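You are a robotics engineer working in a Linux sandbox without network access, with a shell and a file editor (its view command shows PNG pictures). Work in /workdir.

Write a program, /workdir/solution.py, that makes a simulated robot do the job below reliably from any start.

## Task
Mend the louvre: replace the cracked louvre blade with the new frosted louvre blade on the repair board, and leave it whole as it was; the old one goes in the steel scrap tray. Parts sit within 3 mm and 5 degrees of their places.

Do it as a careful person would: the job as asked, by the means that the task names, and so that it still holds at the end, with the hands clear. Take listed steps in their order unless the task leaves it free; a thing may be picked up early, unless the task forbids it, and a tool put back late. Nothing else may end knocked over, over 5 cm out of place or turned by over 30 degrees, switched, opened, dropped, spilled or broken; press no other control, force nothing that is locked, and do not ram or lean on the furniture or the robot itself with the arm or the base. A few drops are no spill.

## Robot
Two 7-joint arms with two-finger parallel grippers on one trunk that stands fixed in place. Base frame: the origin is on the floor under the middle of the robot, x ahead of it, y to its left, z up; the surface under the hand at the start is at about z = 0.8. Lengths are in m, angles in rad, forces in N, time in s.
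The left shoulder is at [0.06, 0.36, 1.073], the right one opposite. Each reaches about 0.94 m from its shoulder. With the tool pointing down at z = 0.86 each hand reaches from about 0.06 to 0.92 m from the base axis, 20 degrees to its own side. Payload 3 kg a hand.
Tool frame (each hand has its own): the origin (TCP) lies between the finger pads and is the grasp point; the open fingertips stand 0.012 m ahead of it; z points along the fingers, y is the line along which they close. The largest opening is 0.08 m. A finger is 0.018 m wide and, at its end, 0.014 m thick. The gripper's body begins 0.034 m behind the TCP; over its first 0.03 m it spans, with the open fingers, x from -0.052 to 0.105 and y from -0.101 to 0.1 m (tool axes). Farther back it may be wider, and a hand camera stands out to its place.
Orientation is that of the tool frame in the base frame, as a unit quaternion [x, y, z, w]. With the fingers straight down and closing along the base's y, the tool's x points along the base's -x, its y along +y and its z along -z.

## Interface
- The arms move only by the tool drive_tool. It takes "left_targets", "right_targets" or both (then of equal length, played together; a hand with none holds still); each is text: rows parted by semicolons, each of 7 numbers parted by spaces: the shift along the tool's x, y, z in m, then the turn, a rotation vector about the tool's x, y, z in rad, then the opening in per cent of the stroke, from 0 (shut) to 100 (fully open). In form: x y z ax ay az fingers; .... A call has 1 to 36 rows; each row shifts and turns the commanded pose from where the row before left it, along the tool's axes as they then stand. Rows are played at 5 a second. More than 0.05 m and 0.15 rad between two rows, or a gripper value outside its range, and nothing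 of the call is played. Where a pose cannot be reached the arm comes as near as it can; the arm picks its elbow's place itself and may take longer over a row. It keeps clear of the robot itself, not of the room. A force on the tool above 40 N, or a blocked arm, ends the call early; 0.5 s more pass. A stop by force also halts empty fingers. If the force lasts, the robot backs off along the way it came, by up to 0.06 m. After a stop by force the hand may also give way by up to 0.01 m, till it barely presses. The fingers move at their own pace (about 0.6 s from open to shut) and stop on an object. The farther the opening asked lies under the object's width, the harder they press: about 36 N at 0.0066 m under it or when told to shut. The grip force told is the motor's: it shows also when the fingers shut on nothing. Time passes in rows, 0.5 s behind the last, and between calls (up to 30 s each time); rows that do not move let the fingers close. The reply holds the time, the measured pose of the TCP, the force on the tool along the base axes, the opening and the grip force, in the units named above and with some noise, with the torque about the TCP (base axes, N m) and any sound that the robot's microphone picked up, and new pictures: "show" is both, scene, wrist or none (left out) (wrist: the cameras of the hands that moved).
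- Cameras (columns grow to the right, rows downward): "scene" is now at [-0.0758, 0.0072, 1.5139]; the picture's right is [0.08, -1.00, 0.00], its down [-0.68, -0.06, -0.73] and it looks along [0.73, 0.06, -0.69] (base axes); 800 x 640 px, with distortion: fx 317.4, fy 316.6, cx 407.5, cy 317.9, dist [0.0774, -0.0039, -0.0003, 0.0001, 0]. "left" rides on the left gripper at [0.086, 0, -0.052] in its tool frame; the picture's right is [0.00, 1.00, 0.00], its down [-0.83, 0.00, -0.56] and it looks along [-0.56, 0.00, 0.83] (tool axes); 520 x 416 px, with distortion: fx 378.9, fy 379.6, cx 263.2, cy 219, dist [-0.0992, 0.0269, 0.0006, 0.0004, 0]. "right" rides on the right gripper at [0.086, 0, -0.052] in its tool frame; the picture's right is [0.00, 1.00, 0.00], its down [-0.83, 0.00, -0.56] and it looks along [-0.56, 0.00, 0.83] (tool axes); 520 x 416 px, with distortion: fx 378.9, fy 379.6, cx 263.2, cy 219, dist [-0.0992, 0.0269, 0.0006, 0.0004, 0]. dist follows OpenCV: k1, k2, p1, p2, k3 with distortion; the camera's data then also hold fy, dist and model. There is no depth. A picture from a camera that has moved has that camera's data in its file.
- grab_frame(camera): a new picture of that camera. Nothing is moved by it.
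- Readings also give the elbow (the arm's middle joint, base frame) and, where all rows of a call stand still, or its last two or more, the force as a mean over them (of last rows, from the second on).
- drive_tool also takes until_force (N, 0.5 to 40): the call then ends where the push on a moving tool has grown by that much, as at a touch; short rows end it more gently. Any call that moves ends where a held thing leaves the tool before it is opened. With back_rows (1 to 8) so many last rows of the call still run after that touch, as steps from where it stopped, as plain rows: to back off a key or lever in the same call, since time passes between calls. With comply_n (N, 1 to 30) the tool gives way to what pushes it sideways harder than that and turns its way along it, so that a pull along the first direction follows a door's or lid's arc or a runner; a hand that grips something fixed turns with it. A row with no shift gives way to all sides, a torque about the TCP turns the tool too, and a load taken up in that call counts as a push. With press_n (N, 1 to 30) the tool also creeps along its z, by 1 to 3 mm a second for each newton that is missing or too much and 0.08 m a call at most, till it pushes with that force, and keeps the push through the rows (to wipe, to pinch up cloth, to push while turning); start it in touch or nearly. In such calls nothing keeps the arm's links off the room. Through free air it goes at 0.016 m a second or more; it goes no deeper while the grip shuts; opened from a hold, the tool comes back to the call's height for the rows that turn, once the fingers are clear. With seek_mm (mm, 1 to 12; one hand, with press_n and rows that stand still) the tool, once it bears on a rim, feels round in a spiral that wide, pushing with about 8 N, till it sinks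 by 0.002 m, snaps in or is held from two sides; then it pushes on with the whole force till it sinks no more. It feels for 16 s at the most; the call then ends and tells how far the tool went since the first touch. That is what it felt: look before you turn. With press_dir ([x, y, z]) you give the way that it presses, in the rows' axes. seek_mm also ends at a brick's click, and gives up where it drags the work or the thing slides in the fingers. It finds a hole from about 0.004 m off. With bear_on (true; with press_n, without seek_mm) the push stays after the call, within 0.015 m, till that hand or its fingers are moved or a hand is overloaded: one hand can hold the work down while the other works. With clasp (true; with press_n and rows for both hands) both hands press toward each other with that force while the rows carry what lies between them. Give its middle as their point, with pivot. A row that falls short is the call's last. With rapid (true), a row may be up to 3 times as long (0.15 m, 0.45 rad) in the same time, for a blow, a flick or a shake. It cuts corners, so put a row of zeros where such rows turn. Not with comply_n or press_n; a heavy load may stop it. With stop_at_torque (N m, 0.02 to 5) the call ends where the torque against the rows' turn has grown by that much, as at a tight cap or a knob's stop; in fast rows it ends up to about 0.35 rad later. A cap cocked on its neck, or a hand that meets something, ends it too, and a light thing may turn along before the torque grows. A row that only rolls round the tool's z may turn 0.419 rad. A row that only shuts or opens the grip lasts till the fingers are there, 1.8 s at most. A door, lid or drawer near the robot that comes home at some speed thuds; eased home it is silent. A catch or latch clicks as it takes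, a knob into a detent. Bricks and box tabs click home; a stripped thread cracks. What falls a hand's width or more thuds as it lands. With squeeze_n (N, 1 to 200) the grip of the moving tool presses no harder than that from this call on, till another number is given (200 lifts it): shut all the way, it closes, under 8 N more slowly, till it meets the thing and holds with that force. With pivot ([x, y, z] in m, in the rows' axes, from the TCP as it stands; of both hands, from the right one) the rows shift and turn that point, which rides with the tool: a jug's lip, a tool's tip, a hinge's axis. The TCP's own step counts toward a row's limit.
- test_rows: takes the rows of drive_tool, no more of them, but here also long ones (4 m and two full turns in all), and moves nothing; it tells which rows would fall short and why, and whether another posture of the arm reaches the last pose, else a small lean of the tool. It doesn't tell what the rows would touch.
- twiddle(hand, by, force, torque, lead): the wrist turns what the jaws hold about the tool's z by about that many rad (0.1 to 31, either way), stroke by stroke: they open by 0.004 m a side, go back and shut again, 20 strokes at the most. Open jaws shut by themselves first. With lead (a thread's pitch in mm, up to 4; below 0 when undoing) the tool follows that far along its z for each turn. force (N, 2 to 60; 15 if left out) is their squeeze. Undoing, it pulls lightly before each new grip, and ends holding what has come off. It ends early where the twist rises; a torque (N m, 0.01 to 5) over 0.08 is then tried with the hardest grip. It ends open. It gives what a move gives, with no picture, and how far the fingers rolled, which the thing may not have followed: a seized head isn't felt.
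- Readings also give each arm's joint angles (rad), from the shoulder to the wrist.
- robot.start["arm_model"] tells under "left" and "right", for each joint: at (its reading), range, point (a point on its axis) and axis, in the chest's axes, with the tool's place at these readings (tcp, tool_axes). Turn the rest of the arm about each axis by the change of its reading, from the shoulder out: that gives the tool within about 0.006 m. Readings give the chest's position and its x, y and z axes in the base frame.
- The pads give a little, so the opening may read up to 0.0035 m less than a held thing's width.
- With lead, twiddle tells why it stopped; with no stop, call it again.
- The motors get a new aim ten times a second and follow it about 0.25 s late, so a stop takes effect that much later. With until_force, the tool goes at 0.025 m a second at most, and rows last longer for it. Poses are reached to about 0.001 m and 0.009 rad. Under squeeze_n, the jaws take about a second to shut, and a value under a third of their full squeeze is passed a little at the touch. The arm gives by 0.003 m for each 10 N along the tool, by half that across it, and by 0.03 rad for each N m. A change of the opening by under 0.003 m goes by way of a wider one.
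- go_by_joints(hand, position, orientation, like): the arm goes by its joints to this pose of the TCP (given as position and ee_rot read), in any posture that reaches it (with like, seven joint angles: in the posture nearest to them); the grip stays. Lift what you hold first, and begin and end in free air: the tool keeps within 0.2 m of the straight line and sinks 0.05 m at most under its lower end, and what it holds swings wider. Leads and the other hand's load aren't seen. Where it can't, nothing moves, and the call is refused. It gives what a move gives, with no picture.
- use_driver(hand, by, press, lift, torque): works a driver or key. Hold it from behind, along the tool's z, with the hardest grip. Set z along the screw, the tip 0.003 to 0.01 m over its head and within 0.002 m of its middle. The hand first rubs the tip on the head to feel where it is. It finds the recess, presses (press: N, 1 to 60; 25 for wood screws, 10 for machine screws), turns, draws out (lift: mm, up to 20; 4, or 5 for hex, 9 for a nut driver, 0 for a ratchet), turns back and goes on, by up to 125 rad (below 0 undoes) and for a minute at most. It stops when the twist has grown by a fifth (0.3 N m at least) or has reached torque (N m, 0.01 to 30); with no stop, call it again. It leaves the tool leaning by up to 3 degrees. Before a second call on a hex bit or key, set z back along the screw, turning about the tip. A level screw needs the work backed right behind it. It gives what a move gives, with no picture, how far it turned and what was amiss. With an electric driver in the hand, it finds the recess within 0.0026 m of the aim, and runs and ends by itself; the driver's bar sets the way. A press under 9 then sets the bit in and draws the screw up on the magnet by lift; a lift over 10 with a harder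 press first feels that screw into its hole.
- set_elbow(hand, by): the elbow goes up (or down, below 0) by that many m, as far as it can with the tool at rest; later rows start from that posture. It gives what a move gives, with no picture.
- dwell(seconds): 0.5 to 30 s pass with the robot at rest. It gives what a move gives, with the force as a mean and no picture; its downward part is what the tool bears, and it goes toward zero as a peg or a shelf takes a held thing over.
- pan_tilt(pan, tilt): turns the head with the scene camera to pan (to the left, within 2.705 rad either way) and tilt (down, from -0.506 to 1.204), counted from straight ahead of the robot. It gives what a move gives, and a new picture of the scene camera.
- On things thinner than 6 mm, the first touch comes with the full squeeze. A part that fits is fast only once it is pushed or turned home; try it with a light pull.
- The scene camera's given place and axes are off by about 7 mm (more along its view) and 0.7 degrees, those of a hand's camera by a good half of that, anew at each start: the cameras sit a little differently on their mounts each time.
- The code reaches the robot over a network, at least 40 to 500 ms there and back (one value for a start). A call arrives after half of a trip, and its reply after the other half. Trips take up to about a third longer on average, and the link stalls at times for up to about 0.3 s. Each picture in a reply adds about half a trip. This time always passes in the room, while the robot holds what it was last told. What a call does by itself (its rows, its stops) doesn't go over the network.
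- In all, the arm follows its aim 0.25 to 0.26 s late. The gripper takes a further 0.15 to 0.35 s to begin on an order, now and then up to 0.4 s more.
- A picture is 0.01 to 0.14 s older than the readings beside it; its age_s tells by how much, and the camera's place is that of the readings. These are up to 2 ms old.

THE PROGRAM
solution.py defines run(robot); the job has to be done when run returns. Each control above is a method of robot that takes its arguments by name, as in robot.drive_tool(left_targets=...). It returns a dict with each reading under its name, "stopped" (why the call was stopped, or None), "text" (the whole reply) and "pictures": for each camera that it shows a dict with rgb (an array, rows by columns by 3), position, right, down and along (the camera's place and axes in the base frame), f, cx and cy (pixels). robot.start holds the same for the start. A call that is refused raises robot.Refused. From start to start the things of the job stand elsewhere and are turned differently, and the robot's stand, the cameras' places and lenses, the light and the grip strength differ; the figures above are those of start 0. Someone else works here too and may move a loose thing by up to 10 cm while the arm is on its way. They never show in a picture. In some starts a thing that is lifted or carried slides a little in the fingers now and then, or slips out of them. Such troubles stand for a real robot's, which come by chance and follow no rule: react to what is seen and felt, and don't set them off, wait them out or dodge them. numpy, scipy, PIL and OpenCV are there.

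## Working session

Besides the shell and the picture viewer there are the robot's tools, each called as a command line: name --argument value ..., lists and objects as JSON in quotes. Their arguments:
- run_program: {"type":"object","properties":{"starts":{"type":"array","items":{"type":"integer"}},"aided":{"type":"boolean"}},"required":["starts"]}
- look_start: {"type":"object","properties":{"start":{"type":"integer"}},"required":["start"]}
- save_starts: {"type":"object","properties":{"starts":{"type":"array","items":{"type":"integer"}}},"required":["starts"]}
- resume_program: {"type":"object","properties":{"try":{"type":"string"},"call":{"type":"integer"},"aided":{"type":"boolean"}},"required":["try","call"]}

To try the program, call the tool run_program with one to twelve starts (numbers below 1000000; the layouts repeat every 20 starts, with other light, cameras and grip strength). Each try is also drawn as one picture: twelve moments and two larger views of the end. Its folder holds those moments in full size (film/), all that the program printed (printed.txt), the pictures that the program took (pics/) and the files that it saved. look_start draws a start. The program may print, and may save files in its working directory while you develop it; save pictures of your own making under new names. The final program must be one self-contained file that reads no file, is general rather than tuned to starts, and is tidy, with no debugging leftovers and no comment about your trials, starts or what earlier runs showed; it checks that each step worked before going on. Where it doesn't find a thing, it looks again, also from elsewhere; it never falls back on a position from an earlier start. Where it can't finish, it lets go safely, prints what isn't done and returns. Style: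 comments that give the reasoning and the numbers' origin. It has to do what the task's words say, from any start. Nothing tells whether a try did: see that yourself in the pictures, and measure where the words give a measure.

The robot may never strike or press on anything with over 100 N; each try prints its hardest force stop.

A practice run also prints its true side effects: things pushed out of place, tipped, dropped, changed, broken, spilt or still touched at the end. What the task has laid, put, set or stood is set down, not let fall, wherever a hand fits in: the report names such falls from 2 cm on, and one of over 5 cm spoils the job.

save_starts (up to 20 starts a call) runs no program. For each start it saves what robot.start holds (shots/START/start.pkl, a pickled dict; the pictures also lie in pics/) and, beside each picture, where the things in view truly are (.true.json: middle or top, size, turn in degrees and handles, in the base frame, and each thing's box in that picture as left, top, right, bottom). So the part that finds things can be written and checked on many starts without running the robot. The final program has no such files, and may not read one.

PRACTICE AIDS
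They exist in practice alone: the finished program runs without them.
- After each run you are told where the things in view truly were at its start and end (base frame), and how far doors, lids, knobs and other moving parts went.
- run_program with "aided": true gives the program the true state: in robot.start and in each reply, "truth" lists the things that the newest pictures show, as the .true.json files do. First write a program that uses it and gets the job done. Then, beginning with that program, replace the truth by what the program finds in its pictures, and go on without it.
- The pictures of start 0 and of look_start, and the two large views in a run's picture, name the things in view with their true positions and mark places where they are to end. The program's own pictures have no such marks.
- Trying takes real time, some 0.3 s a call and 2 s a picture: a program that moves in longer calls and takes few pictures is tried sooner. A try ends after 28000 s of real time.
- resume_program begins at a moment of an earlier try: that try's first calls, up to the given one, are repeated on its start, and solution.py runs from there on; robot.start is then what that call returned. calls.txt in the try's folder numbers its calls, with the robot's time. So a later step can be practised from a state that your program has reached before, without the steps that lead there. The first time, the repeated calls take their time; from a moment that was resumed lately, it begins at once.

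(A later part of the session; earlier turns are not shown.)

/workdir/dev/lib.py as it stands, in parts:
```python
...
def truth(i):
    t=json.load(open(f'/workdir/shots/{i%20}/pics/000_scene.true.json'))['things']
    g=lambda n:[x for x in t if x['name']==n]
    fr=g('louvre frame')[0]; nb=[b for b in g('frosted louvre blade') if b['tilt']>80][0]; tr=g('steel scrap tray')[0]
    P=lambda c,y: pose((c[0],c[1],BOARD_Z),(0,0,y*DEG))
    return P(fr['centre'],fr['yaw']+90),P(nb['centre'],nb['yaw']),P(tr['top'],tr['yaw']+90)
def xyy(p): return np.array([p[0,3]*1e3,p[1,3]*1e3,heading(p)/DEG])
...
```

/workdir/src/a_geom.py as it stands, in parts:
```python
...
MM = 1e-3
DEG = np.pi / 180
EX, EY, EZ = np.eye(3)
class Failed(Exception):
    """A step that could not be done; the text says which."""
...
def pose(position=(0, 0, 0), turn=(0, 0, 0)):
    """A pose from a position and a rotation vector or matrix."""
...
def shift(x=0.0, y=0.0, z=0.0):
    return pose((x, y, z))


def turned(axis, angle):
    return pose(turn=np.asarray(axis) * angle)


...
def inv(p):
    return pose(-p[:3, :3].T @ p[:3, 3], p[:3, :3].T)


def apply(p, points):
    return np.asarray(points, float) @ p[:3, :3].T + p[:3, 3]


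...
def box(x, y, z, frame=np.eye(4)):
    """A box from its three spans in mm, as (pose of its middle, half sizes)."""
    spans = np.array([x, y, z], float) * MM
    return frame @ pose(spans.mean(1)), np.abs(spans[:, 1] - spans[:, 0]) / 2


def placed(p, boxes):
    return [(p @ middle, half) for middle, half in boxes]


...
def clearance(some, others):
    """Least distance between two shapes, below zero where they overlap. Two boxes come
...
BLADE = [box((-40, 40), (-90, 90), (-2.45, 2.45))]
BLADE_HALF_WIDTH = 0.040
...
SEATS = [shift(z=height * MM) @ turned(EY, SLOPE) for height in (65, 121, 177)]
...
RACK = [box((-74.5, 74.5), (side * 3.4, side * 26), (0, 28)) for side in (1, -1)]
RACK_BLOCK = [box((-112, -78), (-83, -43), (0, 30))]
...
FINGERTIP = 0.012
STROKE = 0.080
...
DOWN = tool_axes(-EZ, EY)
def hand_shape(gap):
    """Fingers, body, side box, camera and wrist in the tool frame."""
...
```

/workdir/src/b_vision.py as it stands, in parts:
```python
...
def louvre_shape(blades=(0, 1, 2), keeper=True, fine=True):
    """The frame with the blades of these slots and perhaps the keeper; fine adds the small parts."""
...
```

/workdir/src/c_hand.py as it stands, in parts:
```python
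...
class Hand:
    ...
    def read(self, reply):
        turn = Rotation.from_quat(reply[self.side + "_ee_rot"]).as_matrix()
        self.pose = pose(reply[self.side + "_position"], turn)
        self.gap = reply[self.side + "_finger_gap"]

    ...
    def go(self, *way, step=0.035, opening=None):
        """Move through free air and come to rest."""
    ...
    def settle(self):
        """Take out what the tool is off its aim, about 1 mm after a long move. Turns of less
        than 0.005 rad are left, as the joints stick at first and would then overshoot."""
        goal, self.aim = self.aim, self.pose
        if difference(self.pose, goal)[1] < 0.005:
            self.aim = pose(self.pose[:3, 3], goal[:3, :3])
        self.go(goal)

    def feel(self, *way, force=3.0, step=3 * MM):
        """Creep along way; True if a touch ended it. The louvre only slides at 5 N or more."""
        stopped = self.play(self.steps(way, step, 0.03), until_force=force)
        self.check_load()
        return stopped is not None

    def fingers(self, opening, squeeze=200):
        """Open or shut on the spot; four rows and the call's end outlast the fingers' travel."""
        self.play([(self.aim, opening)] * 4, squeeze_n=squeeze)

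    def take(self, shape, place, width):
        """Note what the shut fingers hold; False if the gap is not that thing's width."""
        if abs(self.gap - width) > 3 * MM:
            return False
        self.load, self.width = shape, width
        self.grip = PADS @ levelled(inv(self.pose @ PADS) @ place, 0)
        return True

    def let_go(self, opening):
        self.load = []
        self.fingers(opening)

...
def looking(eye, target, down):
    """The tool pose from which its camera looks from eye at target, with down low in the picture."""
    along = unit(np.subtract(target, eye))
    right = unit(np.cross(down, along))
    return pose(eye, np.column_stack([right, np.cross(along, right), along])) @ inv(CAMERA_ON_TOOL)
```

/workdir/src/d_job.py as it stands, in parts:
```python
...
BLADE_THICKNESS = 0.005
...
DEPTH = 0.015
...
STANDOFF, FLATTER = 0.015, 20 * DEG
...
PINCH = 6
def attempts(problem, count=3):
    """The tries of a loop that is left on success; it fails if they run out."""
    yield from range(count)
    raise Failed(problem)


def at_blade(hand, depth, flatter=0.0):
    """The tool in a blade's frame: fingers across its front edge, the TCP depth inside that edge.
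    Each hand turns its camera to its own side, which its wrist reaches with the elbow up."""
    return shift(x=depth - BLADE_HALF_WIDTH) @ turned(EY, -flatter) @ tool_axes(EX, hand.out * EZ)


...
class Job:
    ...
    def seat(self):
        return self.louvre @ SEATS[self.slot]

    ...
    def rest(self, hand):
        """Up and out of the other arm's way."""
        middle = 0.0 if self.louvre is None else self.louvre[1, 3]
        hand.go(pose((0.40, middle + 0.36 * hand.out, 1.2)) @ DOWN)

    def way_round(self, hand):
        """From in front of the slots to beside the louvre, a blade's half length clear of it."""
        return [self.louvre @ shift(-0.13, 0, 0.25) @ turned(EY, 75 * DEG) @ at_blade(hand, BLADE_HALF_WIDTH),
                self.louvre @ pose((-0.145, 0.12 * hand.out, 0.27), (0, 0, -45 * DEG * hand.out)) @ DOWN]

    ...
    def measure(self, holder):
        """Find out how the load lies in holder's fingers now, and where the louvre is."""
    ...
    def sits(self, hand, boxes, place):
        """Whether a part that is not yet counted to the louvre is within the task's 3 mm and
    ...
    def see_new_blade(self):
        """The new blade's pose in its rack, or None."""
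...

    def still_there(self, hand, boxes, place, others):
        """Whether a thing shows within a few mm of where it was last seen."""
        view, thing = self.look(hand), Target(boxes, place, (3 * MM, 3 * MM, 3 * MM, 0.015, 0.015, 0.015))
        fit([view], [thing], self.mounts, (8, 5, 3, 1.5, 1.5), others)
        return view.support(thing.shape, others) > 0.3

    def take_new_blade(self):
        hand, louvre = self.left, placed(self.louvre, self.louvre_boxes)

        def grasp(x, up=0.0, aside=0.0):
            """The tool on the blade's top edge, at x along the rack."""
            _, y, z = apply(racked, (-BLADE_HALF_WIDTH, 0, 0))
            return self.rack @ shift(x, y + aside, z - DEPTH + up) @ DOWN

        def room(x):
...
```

```bash
cd /workdir/runs; for s in 30 42 49; do echo "== $s"; sed -n '/insert_new_blade:1040/,$p' 014_start$s/dbg.txt | grep -v "^   pic" | head -22 | sed -E 's/insert_new_blade/inb/; s/ q \[.*\]//' | cut -c1-175; done
```

```text
== 30
#120 t241.7 inb:1040 l rows 2 at [263.7  33.  987. ] err [ 0.3 -1.   0.   0.5  4.7  1.1] F [0.4, 0.9, -0.7] gap 0.0049 
#121 t242.6 inb:1041 l rows 2 at [264.8  32.6 987.4] err [ 0.1 -0.   0.7  0.5  4.7  1.1] F [0.0, 0.1, -1.3] gap 0.0049 
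#122 t246.4 inb:1044 l rows 16 at [299.6  27.3 962.4] err [0.3 0.5 0.7 0.5 4.7 1.1] F [0.8, 0.5, -1.8] gap 0.0049 
#123 t247.8 inb:1050 l rows 4 at [299.7  27.3 962. ] err [ 0.3  0.3  1.   3.1  1.5 -5.5] F [-0.4, 1.0, -0.8] gap 0.005 
   TRUTH louvre frame [340. -19. -98.]
#124 t252.5 inb:1051 l rows 21 at [318.9   1.4 945. ] err [ 4.7 -0.1  0.9 -0.7  5.2 -1.3] F [-0.3, 9.8, -2.2] gap 0.011 
#125 t254.5 inb:1052 l rows 4 at [319.    1.5 945. ] err [ 4.8 -0.1  1.   3.4  4.7 -3.5] F [0.1, -0.2, 0.2] gap 0.025 
#126 t256.9 inb:1058 l rows 9 at [266.    6.4 981.7] err [ 1.2 -0.1  0.1 -1.9 -0.6  2.1] F [-0.1, 0.4, 0.1] gap 0.025 
   fit inb:1059/sits:787 ['r25'] 20 at [340.28  -8.69 809.38] -8.1 moved [ 1.8 -1.9  0.1 -0.2  0.3 17.3] sup [0.46] 0.2s
   find20 inb:1059/sits:787 ['r25'] 20 at [338.71 -19.55 809.42] -8.01 moved [  2.  -12.9   0.1  -0.1   0.5  18.9] sup [0.71] 1.6s
   fit inb:1059/sits:790 ['l26', 'r25'] 20 at [339.24 -19.63 809.35] -8.01 moved [ 0.5 -0.  -0.1 -0.2 -1.3 -0. ] sup [0.81, 0.77] 0.4s
   fit inb:1059/sits:790 ['l26', 'r25'] 1 at [338.4  -20.76 930.73] -7.73 moved [-0.3 -1.3  0.2  0.2 -1.6  4.1] sup [0.89, 0.93] 0.5s
#131 t265.1 inb:1062 l rows 15 at [ 212.4  119.3 1079.1] err [-0.5  0.3  0.3  1.8 -0.9 -3.3] F [0.3, -0.1, 0.3] gap 0.025 
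#132 t267.9 inb:1063/rest:715 l rows 10 at [ 402.9  342.3 1200. ] err [-2.9  1.8  0.   4.   2.   0. ] F [0.0, -0.4, 0.3] gap 0.025 
#133 t270.8 seat_keeper:873 r rows 12 at [ 259.9  -71.1 1098.4] err [-0.1  0.1 -0.1  5.8  3.7  2.2] F [0.2, -0.4, -0.5] gap 0.0159 
#134 t274.2 seat_keeper:875 l rows 14 at [ 296.6  112.1 1134.5] err [ 0.9 -0.3  0.9  0.9  1.5  2.8] F [-0.4, -0.1, -0.8] gap 0.0796 
   fit seat_keeper:876/measure:775 ['l27'] 21 at [339.19 -18.82 809.33] -8.08 moved [ 0.4  0.8 -0.1  0.7  0.4 -1.3] sup [0.84] 0.2s
   find20 seat_keeper:876/measure:780 ['l27'] 2 at [ 259.72  -71.04 1098.38] -8.08 moved [-0.1  0.1 -0.1  0.7 -1.1  0.1] sup [0.97] 1.0s
   fit seat_keeper:876/measure:780 ['r28', 'l27'] 21 at [339.26 -19.66 809.24] -8.16 moved [ 0.2 -0.8 -0.2 -0.4 -0.2 -1.4] sup [0.81, 0.84] 0.3s
   fit seat_keeper:876/measure:780 ['r28', 'l27'] 2 at [ 259.61  -71.23 1098.38] -8.08 moved [-0.1  0.  -0.3  1.5 -1.  -0.5] sup [0.94, 0.96] 0.3s
#139 t280.5 seat_keeper:878 r rows 9 at [ 290.4  -74.3 1067.2] err [-1.2  0.7 -0.5  4.   3.4 -1.5] F [-0.1, -0.7, 0.2] gap 0.0159 
   fit seat_keeper:879/measure:775 ['l29'] 21 at [339.15 -19.01 809.22] -8.11 moved [-0.2  0.6 -0.   0.6  0.5  0.9] sup [0.77] 0.2s
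== 42
#129 t286.3 inb:1040 l rows 2 at [340.2  95.  990. ] err [ 1.7  1.5 -0.1  1.4  3.4  2.4] F [-0.2, -0.4, -1.8] gap 0.0048 
#130 t287.5 inb:1041 l rows 2 at [339.1  93.  988. ] err [-0.3 -0.8  0.   1.4  3.4  2.4] F [0.0, -0.4, -2.0] gap 0.0048 
#131 t291.5 inb:1044 l rows 16 at [374.9  95.2 961.9] err [-0.3 -0.8  0.1  2.   4.1  1.2] F [0.1, -1.2, -1.4] gap 0.0048 
#132 t293.1 inb:1050 l rows 4 at [375.1  95.2 961.8] err [-0.3 -0.7  0.4  2.   4.1  1.2] F [0.6, 0.2, -0.6] gap 0.0048 
   TRUTH louvre frame [422.  71. -86.]
#133 t297.9 inb:1051 l rows 20 at [398.4  77.3 945.1] err [ 3.7 -1.1 -0.1  2.4  5.2  1.7] F [-1.6, 9.0, -0.8] gap 0.0108 
#134 t300.4 inb:1052 l rows 4 at [398.4  77.2 945.1] err [ 3.6 -1.1 -0.1  7.4  6.3  2.7] F [0.6, -0.3, -1.0] gap 0.0247 
#135 t302.7 inb:1058 l rows 8 at [347.6  69.9 980.6] err [-0.6 -1.4  0.6 -3.5  3.4  6.9] F [0.2, -0.5, -0.3] gap 0.0247 
   fit inb:1059/sits:787 ['r27'] 20 at [421.51  71.69 809.65] 3.98 moved [-0.1 -3.3  0.1  0.4  0.3  7.8] sup [0.64] 0.2s
   find20 inb:1059/sits:787 ['r27'] 20 at [421.45  71.7  809.7 ] 3.99 moved [-0.2 -3.3  0.1  0.8  0.5  8. ] sup [0.64] 1.9s
   fit inb:1059/sits:790 ['l28', 'r27'] 20 at [421.95  71.37 809.3 ] 3.91 moved [ 0.5 -0.4 -0.1 -0.8 -0.8 -1.5] sup [0.73, 0.7] 0.4s
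   fit inb:1059/sits:790 ['l28', 'r27'] 1 at [421.56  70.35 930.6 ] 3.86 moved [-0.1 -1.4  0.2 -0.   1.5 -1.9] sup [0.68, 0.89] 0.4s
#140 t311.8 inb:1062 l rows 15 at [ 268.9  181.7 1079.3] err [-0.1  0.6  0.1 -1.2  2.6 -0.7] F [1.3, 1.3, 0.4] gap 0.0247 
#141 t314.6 inb:1063/rest:715 l rows 10 at [ 398.4  430.4 1200.3] err [ 1.6 -1.3 -0.3 -2.   2.  -4. ] F [0.5, 0.0, -1.1] gap 0.0247 
#142 t317.8 seat_keeper:873 r rows 12 at [ 355.7    2.4 1096.9] err [ 0.  -2.5  0.3  5.9  4.1 -4.3] F [-0.7, -0.9, -0.4] gap 0.0155 
#143 t321.0 seat_keeper:875 l rows 12 at [ 352.1  190.7 1135.4] err [-0.1 -1.2  0.3  1.2  3.2  1.9] F [-0.3, 0.1, 0.9] gap 0.0798 
   fit seat_keeper:876/measure:775 ['l29'] 21 at [422.13  71.81 809.33] 3.83 moved [ 0.7  0.1 -0.1  0.4 -0.  -2.9] sup [0.77] 0.2s
   find20 seat_keeper:876/measure:780 ['l29'] 2 at [ 355.61    2.24 1097.04] 4.18 moved [ 0.2 -0.1 -0.1  0.7  1.1  0.4] sup [0.97] 0.9s
   fit seat_keeper:876/measure:780 ['r30', 'l29'] 21 at [422.24  71.32 809.3 ] 3.78 moved [ 0.1 -0.5 -0.1 -0.2 -0.3 -0.9] sup [0.77, 0.76] 0.3s
   fit seat_keeper:876/measure:780 ['r30', 'l29'] 2 at [ 355.57    2.25 1097.08] 4.17 moved [-0.  -0.  -0.1  1.6  1.2  0.2] sup [0.69, 0.97] 0.3s
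#148 t328.6 seat_keeper:878 r rows 9 at [ 386.2    4.9 1065.9] err [-1.3 -1.9 -0.6  4.2  5.  -1. ] F [-0.2, -0.4, -1.3] gap 0.0155 
   fit seat_keeper:879/measure:775 ['l31'] 21 at [422.23  71.86 809.27] 3.88 moved [ 0.   0.5 -0.   0.4  0.2  1.9] sup [0.79] 0.2s
== 49
#123 t263.1 inb:1040 l rows 2 at [361.7   8.3 987.8] err [-0.4 -0.9  0.8  2.6  3.7  3. ] F [0.2, -0.3, -2.4] gap 0.0045 
#124 t264.2 inb:1041 l rows 2 at [361.9   9.3 989.1] err [ 0.6  0.1  0.  -6.  -0.5 -1.8] F [0.6, -0.6, -2.1] gap 0.0045 
#125 t268.4 inb:1044 l rows 18 at [396.9  -1.  961.7] err [ 0.7 -0.5  0.3 -6.  -0.5 -1.8] F [0.1, -0.9, -2.3] gap 0.0045 
#126 t269.9 inb:1050 l rows 4 at [396.8  -1.2 962.1] err [ 0.5 -0.2  0.1 -1.9 -6.1  4.7] F [1.0, 0.2, -0.8] gap 0.0049 
   TRUTH louvre frame [ 436.  -27. -106.]
#127 t273.8 inb:1051 l rows 16 at [415.4 -14.2 945.3] err [ 3.6 -1.1  0.3  5.9 -0.5 -2.8] F [2.3, 10.1, -3.9] gap 0.0109 
#128 t276.1 inb:1052 l rows 4 at [415.5 -14.2 945.2] err [ 3.6 -1.1  0.4  7.2  0.5 -2. ] F [-0.5, 0.8, -0.2] gap 0.0252 
#129 t278.4 inb:1058 l rows 8 at [364.7  -2.9 982. ] err [-0.  -0.3 -1.2 -2.8 -1.2  1. ] F [0.5, 0.0, -0.2] gap 0.0252 
   fit inb:1059/sits:787 ['r26'] 20 at [435.85 -27.24 809.1 ] -16.28 moved [ 0.1 -3.1 -0.1 -0.1 -0.1  5.3] sup [0.74] 0.2s
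   find20 inb:1059/sits:787 ['r26'] 20 at [435.91 -27.24 809.01] -16.29 moved [ 0.1 -3.1 -0.2 -0.2 -0.1  5.1] sup [0.75] 1.6s
   fit inb:1059/sits:790 ['l27', 'r26'] 20 at [435.94 -26.82 809.3 ] -16.18 moved [-0.1  0.4 -0.1  1.  -0.5  2. ] sup [0.76, 0.87] 0.4s
   fit inb:1059/sits:790 ['l27', 'r26'] 1 at [435.09 -28.47 930.65] -16.13 moved [-0.5 -1.4 -0.   1.1 -2.1  2.3] sup [0.22, 0.97] 0.4s
#134 t287.0 inb:1062 l rows 15 at [ 330.7  129.2 1078.7] err [ 0.4  0.6  0.7  1.7 -1.   2.6] F [-0.6, -0.1, -0.7] gap 0.0252 
#135 t289.7 inb:1063/rest:715 l rows 10 at [ 400.2  332.7 1197.6] err [-0.2 -0.1  2.4  6.  -4.   2. ] F [-0.7, -0.1, -0.3] gap 0.0252 
#136 t292.8 seat_keeper:873 r rows 12 at [ 349.6  -67.8 1092.6] err [-0.1 -1.   1.9  2.6 -1.7 -5.3] F [0.5, 0.2, -1.1] gap 0.0156 
#137 t296.4 seat_keeper:875 l rows 15 at [ 412.5  109.7 1134.3] err [ 1.5 -1.1  1.  -3.3 -1.  -0.5] F [-0.8, -0.1, 0.8] gap 0.0799 
   fit seat_keeper:876/measure:775 ['l28'] 21 at [436.08 -26.75 809.44] -16.5 moved [ 0.   0.5  0.  -0.2 -0.3 -3.7] sup [0.81] 0.2s
   find20 seat_keeper:876/measure:780 ['l28'] 2 at [ 349.8   -67.98 1074.07] -15.91 moved [ 0.5 18.5 -0.1 -1.8 -1.3  9.5] sup [0.92] 0.8s
   fit seat_keeper:876/measure:780 ['r29', 'l28'] 21 at [436.11 -26.26 809.45] -16.47 moved [-0.1  0.5  0.1  0.3 -0.1  0.6] sup [0.81, 0.8] 0.3s
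   fit seat_keeper:876/measure:780 ['r29', 'l28'] 2 at [ 349.97  -67.85 1074.12] -15.9 moved [ 0.1 -0.   0.1 -1.7 -1.4  0.7] sup [0.92, 0.92] 0.3s
#142 t302.7 seat_keeper:878 r rows 7 at [ 376.8  -74.6 1079.5] err [-0.1 -0.9  1.9  5.3  0.3 -0. ] F [-0.6, -0.4, -0.7] gap 0.0156 
   fit seat_keeper:879/measure:775 ['l30'] 21 at [436.19 -26.7  809.46] -16.49 moved [ 0.2 -0.4  0.  -0.3 -0.3 -0.3] sup [0.81] 0.2s
```

```bash
cd /workdir/dev; cat > t25.py <<'E'
from lib import *
for i in range(20):
    fr,rk,tr=truth(i); rel=inv(rk)@fr; lou=placed(fr,louvre_shape((0,2),False))
    out=[]
    for lean in (0,15,30):
        def room(x): return min(clearance(placed(rk@shift(x,0,0.088-DEPTH+up)@turned(EY,-lean*DEG)@DOWN,hand_shape(0.025)),lou) for up in (0,0.045))
        out.append(next(round(x*1e3) for x in np.arange(0,-0.2,-0.005) if room(x)>0.008))
    print(i,'rack',xyy(rk).round(),'frame in rack',xyy(rel).round(),'tray in rack',xyy(inv(rk)@tr).round(),'front place for lean 0/15/30',out)
E
OMP_NUM_THREADS=1 python3 t25.py
```

```text
0 rack [541. 330.  -1.] frame in rack [  37. -189.   -6.] tray in rack [  -1. -420.   -0.] front place for lean 0/15/30 [-20, 0, 0]
1 rack [448. 144.   2.] frame in rack [  21. -195.   16.] tray in rack [   2. -420.   -0.] front place for lean 0/15/30 [-60, -50, -40]
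2 rack [418. 230.   4.] frame in rack [  -7. -155.   -1.] tray in rack [   3. -420.   -0.] front place for lean 0/15/30 [-80, -55, -35]
3 rack [385. 193.   0.] frame in rack [   6. -219.    6.] tray in rack [   0. -420.    0.] front place for lean 0/15/30 [0, 0, 0]
4 rack [367. 143.  -3.] frame in rack [  23. -178.  -15.] tray in rack [   3. -420.   -0.] front place for lean 0/15/30 [-25, -5, 0]
5 rack [428. 171.  -2.] frame in rack [   4. -167.   -3.] tray in rack [  -0. -420.    0.] front place for lean 0/15/30 [-60, -40, -25]
6 rack [504. 148.   1.] frame in rack [   7. -204.  -22.] tray in rack [  -3. -420.    0.] front place for lean 0/15/30 [-20, 0, 0]
7 rack [553. 245.  -1.] frame in rack [ -35. -188.   -9.] tray in rack [   0. -420.   -0.] front place for lean 0/15/30 [-85, -65, -50]
8 rack [536. 195.  -4.] frame in rack [  13. -196.    9.] tray in rack [  -2. -420.    0.] front place for lean 0/15/30 [-55, -45, -35]
9 rack [461. 154.  -2.] frame in rack [ -18. -179.  -15.] tray in rack [  -1. -420.    0.] front place for lean 0/15/30 [-65, -45, -25]
10 rack [359. 177.   2.] frame in rack [ -26. -182.  -11.] tray in rack [   2. -420.   -0.] front place for lean 0/15/30 [-75, -55, -40]
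11 rack [594. 197.  -4.] frame in rack [   2. -176.    2.] tray in rack [   0. -420.    0.] front place for lean 0/15/30 [-65, -45, -35]
12 rack [502. 207.   0.] frame in rack [  -2. -168.  -13.] tray in rack [   1. -420.    0.] front place for lean 0/15/30 [-55, -35, -15]
13 rack [386.  84.   1.] frame in rack [  -9. -202.  -16.] tray in rack [  -0. -420.    0.] front place for lean 0/15/30 [-45, -25, -10]
14 rack [483. 223.   2.] frame in rack [   0. -191.   23.] tray in rack [  -3. -420.   -0.] front place for lean 0/15/30 [-90, -80, -70]
15 rack [377. 290.  -2.] frame in rack [ -20. -194.   14.] tray in rack [  -1. -419.    0.] front place for lean 0/15/30 [-95, -85, -75]
16 rack [514. 171.  -7.] frame in rack [  40. -212.   -4.] tray in rack [  -3. -420.    0.] front place for lean 0/15/30 [0, 0, 0]
17 rack [601. 354.  -3.] frame in rack [ -24. -165.  -14.] tray in rack [   2. -420.   -0.] front place for lean 0/15/30 [-75, -55, -35]
18 rack [351. 148.   3.] frame in rack [   3. -165.  -19.] tray in rack [   2. -420.    0.] front place for lean 0/15/30 [-45, -25, 0]
19 rack [549. 232.   0.] frame in rack [  10. -182.    6.] tray in rack [   0. -420.    0.] front place for lean 0/15/30 [-65, -45, -30]
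```

```bash
cd /workdir/dev; cat > t26.py <<'E'
from lib import *
rng=np.random.default_rng(0)
def grasp(x,lean,up=0): return shift(x,0,0.088-DEPTH+up)@turned(EY,lean)@DOWN
def room(lou,x,lean):
    wrist=pose(apply(grasp(x,lean),(0.088,0,-0.21)))
    return clearance(placed(grasp(x,lean),hand_shape(0.025))+placed(grasp(x,lean,0.045),hand_shape(0.025))+[box((-150,38),(-130,0),(-54,54),wrist)],lou)
L=[(i,inv(truth(i)[1])@truth(i)[0]) for i in range(20)]+[(-1,pose((rng.uniform(-.04,.04),rng.uniform(-.22,-.155),0),(0,0,rng.uniform(-25,25)*DEG))) for k in range(25)]+[(-2,pose((x,-.155,0),(0,0,a*DEG))) for x in (-.04,-.02,0,.02) for a in(-25,0,12,25)]
for i,rel in L:
    lou=placed(rel,louvre_shape((0,2),False,False))
    f=next(round(x*1e3) for x in np.arange(0,-0.2,-0.005) if room(lou,x,0)>0.008)
    b=next(round(x*1e3) for x in np.arange(0,0.2,0.005) if room(lou,x,22*DEG)>0.008)
    print(i,xyy(rel).round(),f,b,end=' | ')
E
OMP_NUM_THREADS=1 python3 t26.py
```

```text
0 [  37. -189.   -6.] -20 100 | 1 [  21. -195.   16.] -60 50 | 2 [  -7. -155.   -1.] -80 45 | 3 [   6. -219.    6.] 0 0 | 4 [  23. -178.  -15.] -25 100 | 5 [   4. -167.   -3.] -60 60 | 6 [   7. -204.  -22.] -20 60 | 7 [ -35. -188.   -9.] -85 30 | 8 [  13. -196.    9.] -55 50 | 9 [ -18. -179.  -15.] -65 60 | 10 [ -26. -182.  -11.] -75 45 | 11 [   2. -176.    2.] -65 50 | 12 [  -2. -168.  -13.] -55 70 | 13 [  -9. -202.  -16.] -45 55 | 14 [   0. -191.   23.] -90 15 | 15 [ -20. -194.   14.] -95 10 | 16 [  40. -212.   -4.] 0 75 | 17 [ -24. -165.  -14.] -75 50 | 18 [   3. -165.  -19.] -45 85 | 19 [  10. -182.    6.] -65 55 | -1 [  11. -202.  -23.] -15 70 | -1 [ -39. -167.   21.] -135 0 | -1 [   9. -173.    2.] -60 55 | -1 [  35. -167.  -25.] -5 125 | -1 [  29. -218.   11.] 0 50 | -1 [ -26. -164.    2.] -95 25 | -1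 [ -16. -193.  -24.] -45 65 | -1 [ -30. -176.    7.] -105 10 | -1 [   9. -195.   25.] -80 20 | -1 [  38. -175.    8.] -40 80 | -1 [  15. -195.  -18.] -20 95 | -1 [  18. -186.   -9.] -35 85 | -1 [  -1. -162.   22.] -95 30 | -1 [ -11. -183.   -9.] -65 55 | -1 [   8. -198.   -5.] -50 70 | -1 [  31. -205.    6.] -30 70 | -1 [ -33. -166.   14.] -120 5 | -1 [ -21. -163.  -22.] -65 65 | -1 [ -13. -210.   -2.] -60 40 | -1 [  24. -205.  -22.] 0 75 | -1 [  -8. -207.  -20.] -20 40 | -1 [   6. -201.    9.] -60 45 | -1 [ -24. -159.   -7.] -85 40 | -1 [ -32. -179.   21.] -125 0 | -1 [  -5. -158.   -0.] -70 45 | -2 [ -40. -155.  -25.] -85 50 | -2 [ -40. -155.    0.] -115 10 | -2 [ -40. -155.   12.] -125 0 | -2 [ -40. -155.   25.] -140 0 | -2 [ -20. -155.  -25.] -65 70 | -2 [ -20. -155.    0.] -95 30 | -2 [ -20. -155.   12.] -105 20 | -2 [ -20. -155.   25.] -120 10 | -2 [   0. -155.  -25.] -45 90 | -2 [   0. -155.    0.] -75 50 | -2 [   0. -155.   12.] -85 40 | -2 [   0. -155.   25.] -100 30 | -2 [  20. -155.  -25.] -25 110 | -2 [  20. -155.    0.] -55 70 | -2 [  20. -155.   12.] -65 60 | -2 [  20. -155.   25.] -80 50 | 
```

```bash
cd /workdir; grep -A12 -E "^#6[56] " runs/014_start42/dbg.txt | grep -v "   pic" | head -24 | cut -c1-210; python3 - <<'E'
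def sub(f,a,b):
    s=open(f).read(); assert s.count(a)==1,(f,a,s.count(a)); open(f,'w').write(s.replace(a,b))
d='src/d_job.py'
s=open(d).read(); i=s.index('    def take_new_blade'); 
s=s[:i]+'''    def at_rack(self, racked, x, lean, up=0.0, aside=0.0):
        """The tool on the racked blade's top edge, at x along the rack, leaning away from the robot."""
        _, y, z = apply(racked, (-BLADE_HALF_WIDTH, 0, 0))
        return self.rack @ shift(x, y + aside, z - DEPTH + up) @ turned(EY, lean) @ DOWN

    def place_at_rack(self, racked):
        """Where along the rack, and how far leaning, the hand has room beside the louvre. An upright
        hand has to stay in front of it, as the forearm hangs lower than the frame's head. Leaning
        lifts the forearm by 18 mm, but makes the blade more awkward to put in. Things stand close
        behind the board, so the hand keeps to the rack's near three quarters."""
        louvre, middle = placed(self.louvre, self.louvre_boxes), racked[0, 3]
        places = ([(x, 0.0) for x in middle + np.arange(-0.085, 0.06, 0.005)]
                  + [(x, 22 * DEG) for x in middle + np.arange(0, 0.046, 0.005)])
        for x, lean in sorted(places, key=lambda p: abs(p[0] - middle) + 0.04 * (p[1] > 0)):
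            low, high = (self.at_rack(racked, x, lean, up) for up in (0, 0.045))
            arm = placed(low, hand_shape(0.025)) + placed(high, hand_shape(0.025)) + forearm_shape(low)
            if -0.09 < x < 0.05 and clearance(arm, louvre) > 0.008:
                return x, lean
        raise Failed("the louvre leaves no room to grip the new blade")

    def take_new_blade(self):
        hand = self.left

        def grasp(along=0.0, up=0.0, aside=0.0):
            return self.at_rack(racked, x + along, lean, up, aside)

        def grip():
            hand.go(grasp(up=0.036))
            hand.settle()
            if hand.feel(grasp()):
                return False
            hand.fingers(0)
            # If the louvre keeps the hand from the blade's middle, the blade is drawn toward the
            # robot in short strokes, as far as the rack still carries it.
            middle = racked[0, 3]
            while middle - max(x, -0.055) > 0.015:
                stroke = min(middle - max(x, -0.055), 0.028)
                hand.go(grasp(0, 0.001), grasp(-stroke, 0.001), step=0.008)
                hand.fingers(0.025)
                hand.go(grasp(), step=0.015)
                hand.fingers(0)
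                middle -= stroke
            return hand.take(BLADE, self.rack @ shift(x=middle - racked[0, 3]) @ racked, BLADE_THICKNESS)

        for attempt in attempts("the new blade could not be found and gripped", 4):
            eye = (-0.15, 0.09 - 0.03 * (attempt % 2), 0.33 + 0.03 * attempt)
            hand.go(self.rack @ looking(eye, (0, 0, 0.04), EX), opening=STROKE)
            racked = self.see_new_blade()
            if racked is None:
                continue
            x, lean = self.place_at_rack(racked)
            way_in = [grasp(0, 0.16, 0.06), grasp(0, 0.045, 0.06), grasp(0, 0.045)]
            hand.go(*way_in, opening=0.025, step=0.025)
            if self.still_there(hand, RACK + RACK_BLOCK + placed(racked, BLADE), self.rack) and grip():
                break
            hand.fingers(0.025)
            hand.go(*way_in[::-1], step=0.025)
        # The rack lets go after 20 mm; the rest of the lift allows for a slide in the fingers.
        hand.go(grasp(up=0.045), step=0.008)
        hand.go(grasp(0, 0.055, 0.06), grasp(0, 0.19, 0.06), self.at_rack(racked, -0.13, lean, 0.20, 0.03), step=0.02)

    def insert_new_blade(self):
        hand = self.left

        def holding(out, high=0.0):
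            return self.seat @ shift(-out, 0, high) @ inv(hand.grip)

        way = [place @ inv(hand.grip @ at_blade(hand, DEPTH)) for place in self.way_round(hand)[::-1]]
        hand.go(*way, holding(0.11), holding(0.10, 1.5 * MM), step=0.025)
        self.measure(hand)
        for _ in attempts("the new blade would not go into its slot", 4):
            hand.go(holding(0.076, 1.5 * MM), step=0.006)
            self.measure(hand)
            hand.go(holding(0.074, 1.5 * MM), step=0.005)
            hand.settle()
            # A hand that is askew on the blade leads with a corner of its body, 27 mm to the side.
            tool = inv(hand.grip)
            depth = tool[0, 3] + BLADE_HALF_WIDTH
            last = STANDOFF + depth + 0.027 * abs(tool[1, 2])
            # It passes high over the lower rails' ends, then sinks to the middle between the rails.
            hand.feel(holding(0.056, 1.5 * MM), holding(0.053, 0.6 * MM), holding(last, 0.6 * MM), force=4)
            if (inv(self.seat) @ hand.held)[0, 3] > -last - 0.008:
                break
            hand.go(shift(*self.seat[:3, 0] * -0.02) @ hand.aim, step=0.005)
        # A blade that is let go runs down its rails by itself, so it is led to within 2 mm of home.
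        hand.load = []
        hand.fingers(0, squeeze=PINCH)
        line = self.seat @ shift(y=tool[1, 3])
        hand.go(line @ at_blade(hand, min(depth - 0.002, DEPTH), FLATTER), step=0.002)
        hand.let_go(0.025)
        for attempt in attempts("the new blade would not go home"):
            if attempt:
                hand.fingers(0)
                hand.feel(self.seat @ at_blade(hand, 0.002 - FINGERTIP, FLATTER / 2), step=1.5 * MM)
            hand.go(line @ at_blade(hand, -0.02, FLATTER), self.seat @ at_blade(hand, -0.05, FLATTER / 2), step=0.01)
            if self.sits(hand, BLADE, SEATS[self.slot]):
                break
        self.blades.add(self.slot)
        hand.go(*self.way_round(hand))
        self.rest(hand)
'''
open(d,'w').write(s)
sub(d,'''    def still_there(self, hand, boxes, place, others):
        """Whether a thing shows within a few mm of where it was last seen."""
''','''    def still_there(self, hand, boxes, place):
        """Whether a thing shows within a few mm of where it was last seen."""
        others = placed(self.louvre, self.louvre_boxes)
''')
g='src/a_geom.py'
s=open(g).read()
s+='''

def forearm_shape(tool):
    """The lower end of the left forearm over a tool that points down, camera toward the robot. The
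    wrist joint is 88 mm to the side and 210 mm up, and its housing juts out 130 mm to the right."""
    return [box((-150, 38), (-130, 0), (-54, 54), pose(apply(tool, (0.088, 0, -0.21))))]
'''
open(g,'w').write(s)
E
dev/build.sh
```

```text
#65 t168.4 seat_keeper:880 l rows 2 at [ 380.9   11.1 1066.7] err [ 1.6  0.5 -2.  -5.2  6.4 10.6] F [0.7, 0.3, -0.3] gap 0.0156 q [ 1.1 -0.2 -0.3  2.3 -0.1  1.   0.9] 
#66 t169.5 seat_keeper:881 l rows 2 at [ 382.    11.  1064.4] err [ 0.5  0.3  0.3 -0.8 -7.4 -5.5] F [-0.9, -0.5, -1.1] gap 0.0156 q [ 1.1 -0.2 -0.3  2.3 -0.1  1.   1. ] 
#67 t171.5 seat_keeper:882 l rows 10 at [ 381.7   11.7 1056.9] err [  0.8   1.  -11.6   1.2  -7.4  -5.5] F [1.0, -0.1, -0.5] gap 0.0156 q [ 1.1 -0.2 -0.3  2.3 -0.1  1.   0.9] stopped in row 6 (left hand): the f
#68 t173.3 seat_keeper:885 l rows 5 at [ 382.3   11.9 1077.7] err [-0.6  0.2 -0.8 -2.  -0.1  0. ] F [0.3, -0.8, 0.2] gap 0.0156 q [ 1.1 -0.2 -0.3  2.3 -0.1  1.1  1. ] 
#69 t174.7 seat_keeper:878 l rows 3 at [ 381.6   11.1 1066.1] err [-0.1  0.5  0.6  6.9  2.8 -5.5] F [0.2, 0.0, -0.4] gap 0.0156 q [ 1.1 -0.2 -0.3  2.3 -0.1  1.   0.9] 
   fit seat_keeper:879/measure:775 ['r14'] 20 at [420.83  75.4  809.48] 3.7 moved [-0.2  0.1 -0.   0.2 -0.3  2.6] sup [0.72] 0.1s
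   find20 seat_keeper:879/measure:780 ['r14'] 2 at [ 380.91   11.02 1066.22] 3.88 moved [-0.6 -0.   0.1  0.  -1.6 -2.7] sup [0.79] 1.2s
   fit seat_keeper:879/measure:780 ['l15', 'r14'] 20 at [421.11  74.89 809.51] 3.54 moved [ 0.2 -0.5  0.1 -0.4  0.2 -2.7] sup [0.82, 0.72] 0.5s
   fit seat_keeper:879/measure:780 ['l15', 'r14'] 2 at [ 381.15   10.82 1066.29] 3.87 moved [ 0.2 -0.1 -0.2 -0.7 -1.6  1.4] sup [0.91, 0.78] 0.6s
#74 t181.3 seat_keeper:880 l rows 2 at [ 382.2    9.8 1063.9] err [ 0.8 -0.7  0.8  4.3  1.6  2.3] F [-0.5, 0.4, -0.8] gap 0.0156 q [ 1.1 -0.2 -0.3  2.3 -0.1  1.   0.9] 
#75 t182.6 seat_keeper:881 l rows 2 at [ 383.4   11.  1065. ] err [-0.5  0.4 -0.3 -5.6 -0.7 -5.8] F [-0.1, 0.0, -1.5] gap 0.0156 q [ 1.1 -0.2 -0.3  2.3 -0.1  1.   0.9] 
#76 t185.6 seat_keeper:882 l rows 10 at [ 383.4   11.  1048.5] err [-0.5  0.4 -3.2 -5.6 -0.7 -5.8] F [-0.9, -0.1, 0.1] gap 0.0156 q [ 1.1 -0.2 -0.3  2.3 -0.1  1.   0.9] stopped in row 10 (left hand): the force 
1173 solution.py
```

run_program --starts '[47,54,55,57,62,37]' --aided true

```text
start 47: the program ran to its end; ended at 249 s after 102 calls; force stops 0; side effects: vent blade1 is still touched; vent keeper is still touched; picture: runs/015_start47/film.png
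truly, at the start (base frame, m): louvre frame middle [0.515, 0.058, 0.933], turned -100.0 degrees; frosted louvre blade middle [0.515, 0.058, 0.874], turned -100.0 degrees; frosted louvre blade middle [0.553, 0.245, 0.857], turned -1.0 degrees; frosted louvre blade middle [0.515, 0.058, 0.986], turned -100.0 degrees; red keeper bar middle [0.482, 0.001, 0.956], turned -100.0 degrees; cracked louvre blade middle [0.515, 0.058, 0.93], turned -100.0 degrees; steel scrap tray top [0.546, -0.175, 0.813], turned -91.0 degrees; top square of the stack middle [0.775, 0.315, 0.973], turned -89.0 degrees; stacked glass square middle [0.777, 0.315, 0.968], turned -90.0 degrees; stacked glass square middle [0.774, 0.317, 0.963], turned -90.0 degrees; stacked glass square middle [0.774, 0.316, 0.958], turned -90.0 degrees; stacked glass square middle [0.774, 0.314, 0.953], turned -89.0 degrees; stacked glass square middle [0.774, 0.315, 0.948], turned -89.0 degrees; stacked glass square middle [0.774, 0.315, 0.943], turned -89.0 degrees; stacked glass square middle [0.772, 0.315, 0.938], turned -89.0 degrees; stacked glass square middle [0.773, 0.315, 0.933], turned -89.0 degrees
truly, at the end (base frame, m): louvre frame middle [0.515, 0.058, 0.933], turned -100.0 degrees; frosted louvre blade middle [0.515, 0.058, 0.874], turned -100.0 degrees; frosted louvre blade middle [0.394, 0.129, 1.04], turned -83.0 degrees; frosted louvre blade middle [0.515, 0.058, 0.986], turned -100.0 degrees; red keeper bar middle [0.368, -0.119, 1.088], turned -76.0 degrees; cracked louvre blade middle [0.542, -0.159, 0.815], turned 179.0 degrees; steel scrap tray top [0.546, -0.173, 0.813], turned -91.0 degrees; repair board middle [0.548, 0.031, 0.819], turned -91.0 degrees; steel scrap tray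 middle [0.546, -0.173, 0.826], turned -91.0 degrees; first square of the single glass strip middle [0.402, -0.347, 0.802], turned -91.0 degrees
Not done: the left hand did not get where it was sent (out of reach)

start 54: the program ran to its end; ended at 255 s after 102 calls; force stops 0; side effects: vent blade1 is still touched; vent keeper is still touched; picture: runs/015_start54/film.png
truly, at the start (base frame, m): louvre frame middle [0.49, 0.032, 0.933], turned -65.0 degrees; frosted louvre blade middle [0.49, 0.032, 0.874], turned -65.0 degrees; frosted louvre blade middle [0.483, 0.223, 0.857], turned 2.0 degrees; frosted louvre blade middle [0.49, 0.032, 0.986], turned -65.0 degrees; red keeper bar middle [0.496, -0.034, 0.956], turned -65.0 degrees; cracked louvre blade middle [0.49, 0.032, 0.93], turned -65.0 degrees; steel scrap tray top [0.495, -0.197, 0.813], turned -88.0 degrees; top square of the stack middle [0.725, 0.265, 0.973], turned -89.0 degrees; stacked glass square middle [0.727, 0.265, 0.968], turned -90.0 degrees; stacked glass square middle [0.724, 0.267, 0.963], turned -90.0 degrees; stacked glass square middle [0.724, 0.266, 0.958], turned -90.0 degrees; stacked glass square middle [0.724, 0.264, 0.953], turned -89.0 degrees; stacked glass square middle [0.724, 0.265, 0.948], turned -89.0 degrees; stacked glass square middle [0.724, 0.265, 0.943], turned -89.0 degrees; stacked glass square middle [0.722, 0.265, 0.938], turned -89.0 degrees; stacked glass square middle [0.723, 0.265, 0.933], turned -89.0 degrees
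truly, at the end (base frame, m): louvre frame middle [0.49, 0.032, 0.933], turned -65.0 degrees; frosted louvre blade middle [0.49, 0.032, 0.874], turned -65.0 degrees; frosted louvre blade middle [0.353, 0.015, 1.04], turned -50.0 degrees; frosted louvre blade middle [0.49, 0.032, 0.986], turned -65.0 degrees; red keeper bar middle [0.473, -0.199, 1.088], turned -40.0 degrees; cracked louvre blade middle [0.49, -0.183, 0.815], turned -178.0 degrees; steel scrap tray top [0.495, -0.196, 0.813], turned -88.0 degrees; repair board middle [0.489, 0.008, 0.819], turned -88.0 degrees; steel scrap tray middle [0.495, -0.196, 0.826], turned -88.0 degrees; second square of the single glass strip middle [0.461, -0.399, 0.802], turned -91.0 degrees; first square of the single glass strip middle [0.352, -0.397, 0.802], turned -91.0 degrees; third square of the single glass strip middle [0.57, -0.401, 0.802], turned -91.0 degrees
Not done: the left hand did not get where it was sent (out of reach)

start 55: the program ran to its end; ended at 241 s after 102 calls; force stops 0; side effects: vent blade1 is still touched; vent keeper is still touched; picture: runs/015_start55/film.png
truly, at the start (base frame, m): louvre frame middle [0.35, 0.097, 0.933], turned -78.0 degrees; frosted louvre blade middle [0.35, 0.098, 0.874], turned -78.0 degrees; frosted louvre blade middle [0.377, 0.29, 0.857], turned -2.0 degrees; frosted louvre blade middle [0.35, 0.098, 0.986], turned -78.0 degrees; red keeper bar middle [0.342, 0.032, 0.956], turned -78.0 degrees; cracked louvre blade middle [0.35, 0.098, 0.93], turned -78.0 degrees; steel scrap tray top [0.361, -0.129, 0.813], turned -92.0 degrees; top square of the stack middle [0.625, 0.366, 0.973], turned -89.0 degrees; stacked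 glass square middle [0.627, 0.365, 0.968], turned -90.0 degrees; stacked glass square middle [0.624, 0.367, 0.963], turned -90.0 degrees; stacked glass square middle [0.624, 0.366, 0.958], turned -90.0 degrees; stacked glass square middle [0.624, 0.364, 0.953], turned -89.0 degrees; stacked glass square middle [0.624, 0.365, 0.948], turned -89.0 degrees; stacked glass square middle [0.624, 0.366, 0.943], turned -89.0 degrees; stacked glass square middle [0.622, 0.365, 0.938], turned -89.0 degrees; stacked glass square middle [0.623, 0.366, 0.933], turned -89.0 degrees
truly, at the end (base frame, m): louvre frame middle [0.35, 0.098, 0.933], turned -78.0 degrees; frosted louvre blade middle [0.35, 0.098, 0.874], turned -78.0 degrees; frosted louvre blade middle [0.216, 0.107, 1.042], turned -66.0 degrees; frosted louvre blade middle [0.35, 0.098, 0.986], turned -78.0 degrees; red keeper bar middle [0.282, -0.12, 1.088], turned -53.0 degrees; cracked louvre blade middle [0.357, -0.113, 0.815], turned 178.0 degrees; steel scrap tray top [0.361, -0.127, 0.813], turned -92.0 degrees; repair board middle [0.369, 0.076, 0.819], turned -92.0 degrees; steel scrap tray middle [0.361, -0.127, 0.826], turned -92.0 degrees; first square of the single glass strip middle [0.252, -0.297, 0.802], turned -91.0 degrees; second square of the single glass strip middle [0.361, -0.299, 0.802], turned -91.0 degrees
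Not done: the left hand did not get where it was sent (out of reach)

start 57: the program ran to its end; ended at 292 s after 124 calls; force stops 0; side effects: vent blade1 is still touched; vent keeper is still touched; picture: runs/015_start57/film.png
truly, at the start (base frame, m): louvre frame middle [0.568, 0.192, 0.933], turned -107.0 degrees; frosted louvre blade middle [0.568, 0.192, 0.874], turned -107.0 degrees; frosted louvre blade middle [0.601, 0.354, 0.857], turned -3.0 degrees; frosted louvre blade middle [0.568, 0.192, 0.986], turned -107.0 degrees; red keeper bar middle [0.53, 0.138, 0.956], turned -107.0 degrees; cracked louvre blade middle [0.568, 0.192, 0.93], turned -107.0 degrees; steel scrap tray top [0.581, -0.066, 0.813], turned -93.0 degrees; top square of the stack middle [0.825, 0.366, 0.973], turned -89.0 degrees; stacked glass square middle [0.827, 0.365, 0.968], turned -90.0 degrees; stacked glass square middle [0.824, 0.367, 0.963], turned -90.0 degrees; stacked glass square middle [0.824, 0.366, 0.958], turned -90.0 degrees; stacked glass square middle [0.824, 0.364, 0.953], turned -89.0 degrees; stacked glass square middle [0.824, 0.365, 0.948], turned -89.0 degrees; stacked glass square middle [0.824, 0.366, 0.943], turned -89.0 degrees; stacked glass square middle [0.822, 0.365, 0.938], turned -89.0 degrees; stacked glass square middle [0.823, 0.366, 0.933], turned -89.0 degrees
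truly, at the end (base frame, m): louvre frame middle [0.568, 0.192, 0.933], turned -107.0 degrees; frosted louvre blade middle [0.568, 0.192, 0.874], turned -107.0 degrees; frosted louvre blade middle [0.559, 0.194, 0.938], turned -107.0 degrees; frosted louvre blade middle [0.568, 0.192, 0.986], turned -107.0 degrees; red keeper bar middle [0.4, 0.031, 1.088], turned -82.0 degrees; cracked louvre blade middle [0.578, -0.05, 0.815], turned 177.0 degrees; steel scrap tray top [0.581, -0.064, 0.813], turned -93.0 degrees; repair board middle [0.591, 0.139, 0.819], turned -93.0 degrees; stacked glass square middle [0.822, 0.365, 0.938], turned -89.0 degrees; stacked glass square middle [0.822, 0.365, 0.923], turned -89.0 degrees; stacked glass square middle [0.824, 0.364, 0.953], turned -89.0 degrees; stacked glass square middle [0.823, 0.366, 0.933], turned -89.0 degrees; stacked glass square middle [0.821, 0.366, 0.919], turned -88.0 degrees; stacked glass square middle [0.824, 0.365, 0.948], turned -89.0 degrees; stacked glass square middle [0.824, 0.366, 0.943], turned -89.0 degrees; tenth square from the top of the stack middle [0.823, 0.366, 0.928], turned -89.0 degrees
Not done: the left hand did not get where it was sent (out of reach)

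start 62: the program ran to its end; ended at 300 s after 158 calls; force stops 0; side effects: none; picture: runs/015_start62/film.png
truly, at the start (base frame, m): louvre frame middle [0.422, 0.075, 0.933], turned -87.0 degrees; frosted louvre blade middle [0.422, 0.075, 0.874], turned -87.0 degrees; frosted louvre blade middle [0.417, 0.23, 0.857], turned 4.0 degrees; frosted louvre blade middle [0.422, 0.075, 0.986], turned -87.0 degrees; red keeper bar middle [0.404, 0.012, 0.956], turned -87.0 degrees; cracked louvre blade middle [0.422, 0.075, 0.93], turned -87.0 degrees; steel scrap tray top [0.45, -0.189, 0.813], turned -86.0 degrees; top square of the stack middle [0.675, 0.316, 0.973], turned -89.0 degrees; stacked glass square middle [0.677, 0.315, 0.968], turned -90.0 degrees; stacked glass square middle [0.674, 0.317, 0.963], turned -90.0 degrees; stacked glass square middle [0.674, 0.316, 0.958], turned -90.0 degrees; stacked glass square middle [0.674, 0.314, 0.953], turned -89.0 degrees; stacked glass square middle [0.674, 0.315, 0.948], turned -89.0 degrees; stacked glass square middle [0.674, 0.316, 0.943], turned -89.0 degrees; stacked glass square middle [0.672, 0.315, 0.938], turned -89.0 degrees; stacked glass square middle [0.673, 0.316, 0.933], turned -89.0 degrees
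truly, at the end (base frame, m): louvre frame middle [0.422, 0.075, 0.933], turned -87.0 degrees; frosted louvre blade middle [0.422, 0.075, 0.874], turned -87.0 degrees; frosted louvre blade middle [0.422, 0.075, 0.93], turned -87.0 degrees; frosted louvre blade middle [0.422, 0.075, 0.986], turned -87.0 degrees; red keeper bar middle [0.403, 0.011, 0.956], turned -86.0 degrees; cracked louvre blade middle [0.445, -0.174, 0.815], turned -175.0 degrees; steel scrap tray top [0.45, -0.187, 0.813], turned -85.0 degrees; top square of the stack middle [0.675, 0.316, 0.973], turned -89.0 degrees; stacked glass square middle [0.677, 0.315, 0.968], turned -90.0 degrees; stacked glass square middle [0.674, 0.317, 0.963], turned -90.0 degrees; stacked glass square middle [0.674, 0.316, 0.958], turned -90.0 degrees; stacked glass square middle [0.674, 0.314, 0.953], turned -89.0 degrees; stacked glass square middle [0.674, 0.315, 0.948], turned -89.0 degrees; stacked glass square middle [0.674, 0.316, 0.943], turned -89.0 degrees; stacked glass square middle [0.672, 0.315, 0.938], turned -89.0 degrees; stacked glass square middle [0.673, 0.316, 0.933], turned -89.0 degrees

start 37: the program ran to its end; ended at 296 s after 124 calls; force stops 0; side effects: vent blade1 is still touched; vent keeper is still touched; picture: runs/015_start37/film.png
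truly, at the start (base frame, m): louvre frame middle [0.568, 0.192, 0.933], turned -107.0 degrees; frosted louvre blade middle [0.568, 0.192, 0.874], turned -107.0 degrees; frosted louvre blade middle [0.601, 0.354, 0.857], turned -3.0 degrees; frosted louvre blade middle [0.568, 0.192, 0.986], turned -107.0 degrees; red keeper bar middle [0.53, 0.138, 0.956], turned -107.0 degrees; cracked louvre blade middle [0.568, 0.192, 0.93], turned -107.0 degrees; steel scrap tray top [0.581, -0.066, 0.813], turned -93.0 degrees; steel scrap tray middle [0.581, -0.066, 0.826], turned -93.0 degrees; leaflet middle [0.89, 0.064, 0.933], turned -86.0 degrees
truly, at the end (base frame, m): louvre frame middle [0.568, 0.192, 0.933], turned -107.0 degrees; frosted louvre blade middle [0.568, 0.192, 0.874], turned -107.0 degrees; frosted louvre blade middle [0.559, 0.194, 0.938], turned -107.0 degrees; frosted louvre blade middle [0.568, 0.192, 0.986], turned -107.0 degrees; red keeper bar middle [0.402, 0.031, 1.089], turned -82.0 degrees; cracked louvre blade middle [0.577, -0.05, 0.815], turned 177.0 degrees; steel scrap tray top [0.581, -0.064, 0.813], turned -93.0 degrees; repair board middle [0.591, 0.139, 0.819], turned -93.0 degrees; stacked glass square middle [0.822, 0.365, 0.938], turned -89.0 degrees; stacked glass square middle [0.822, 0.365, 0.923], turned -89.0 degrees; stacked glass square middle [0.824, 0.364, 0.953], turned -89.0 degrees; stacked glass square middle [0.823, 0.366, 0.933], turned -89.0 degrees; stacked glass square middle [0.821, 0.366, 0.919], turned -88.0 degrees; stacked glass square middle [0.824, 0.365, 0.948], turned -89.0 degrees; stacked glass square middle [0.824, 0.366, 0.943], turned -89.0 degrees; tenth square from the top of the stack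 middle [0.823, 0.366, 0.928], turned -89.0 degrees
Not done: the left hand did not get where it was sent (out of reach)
```

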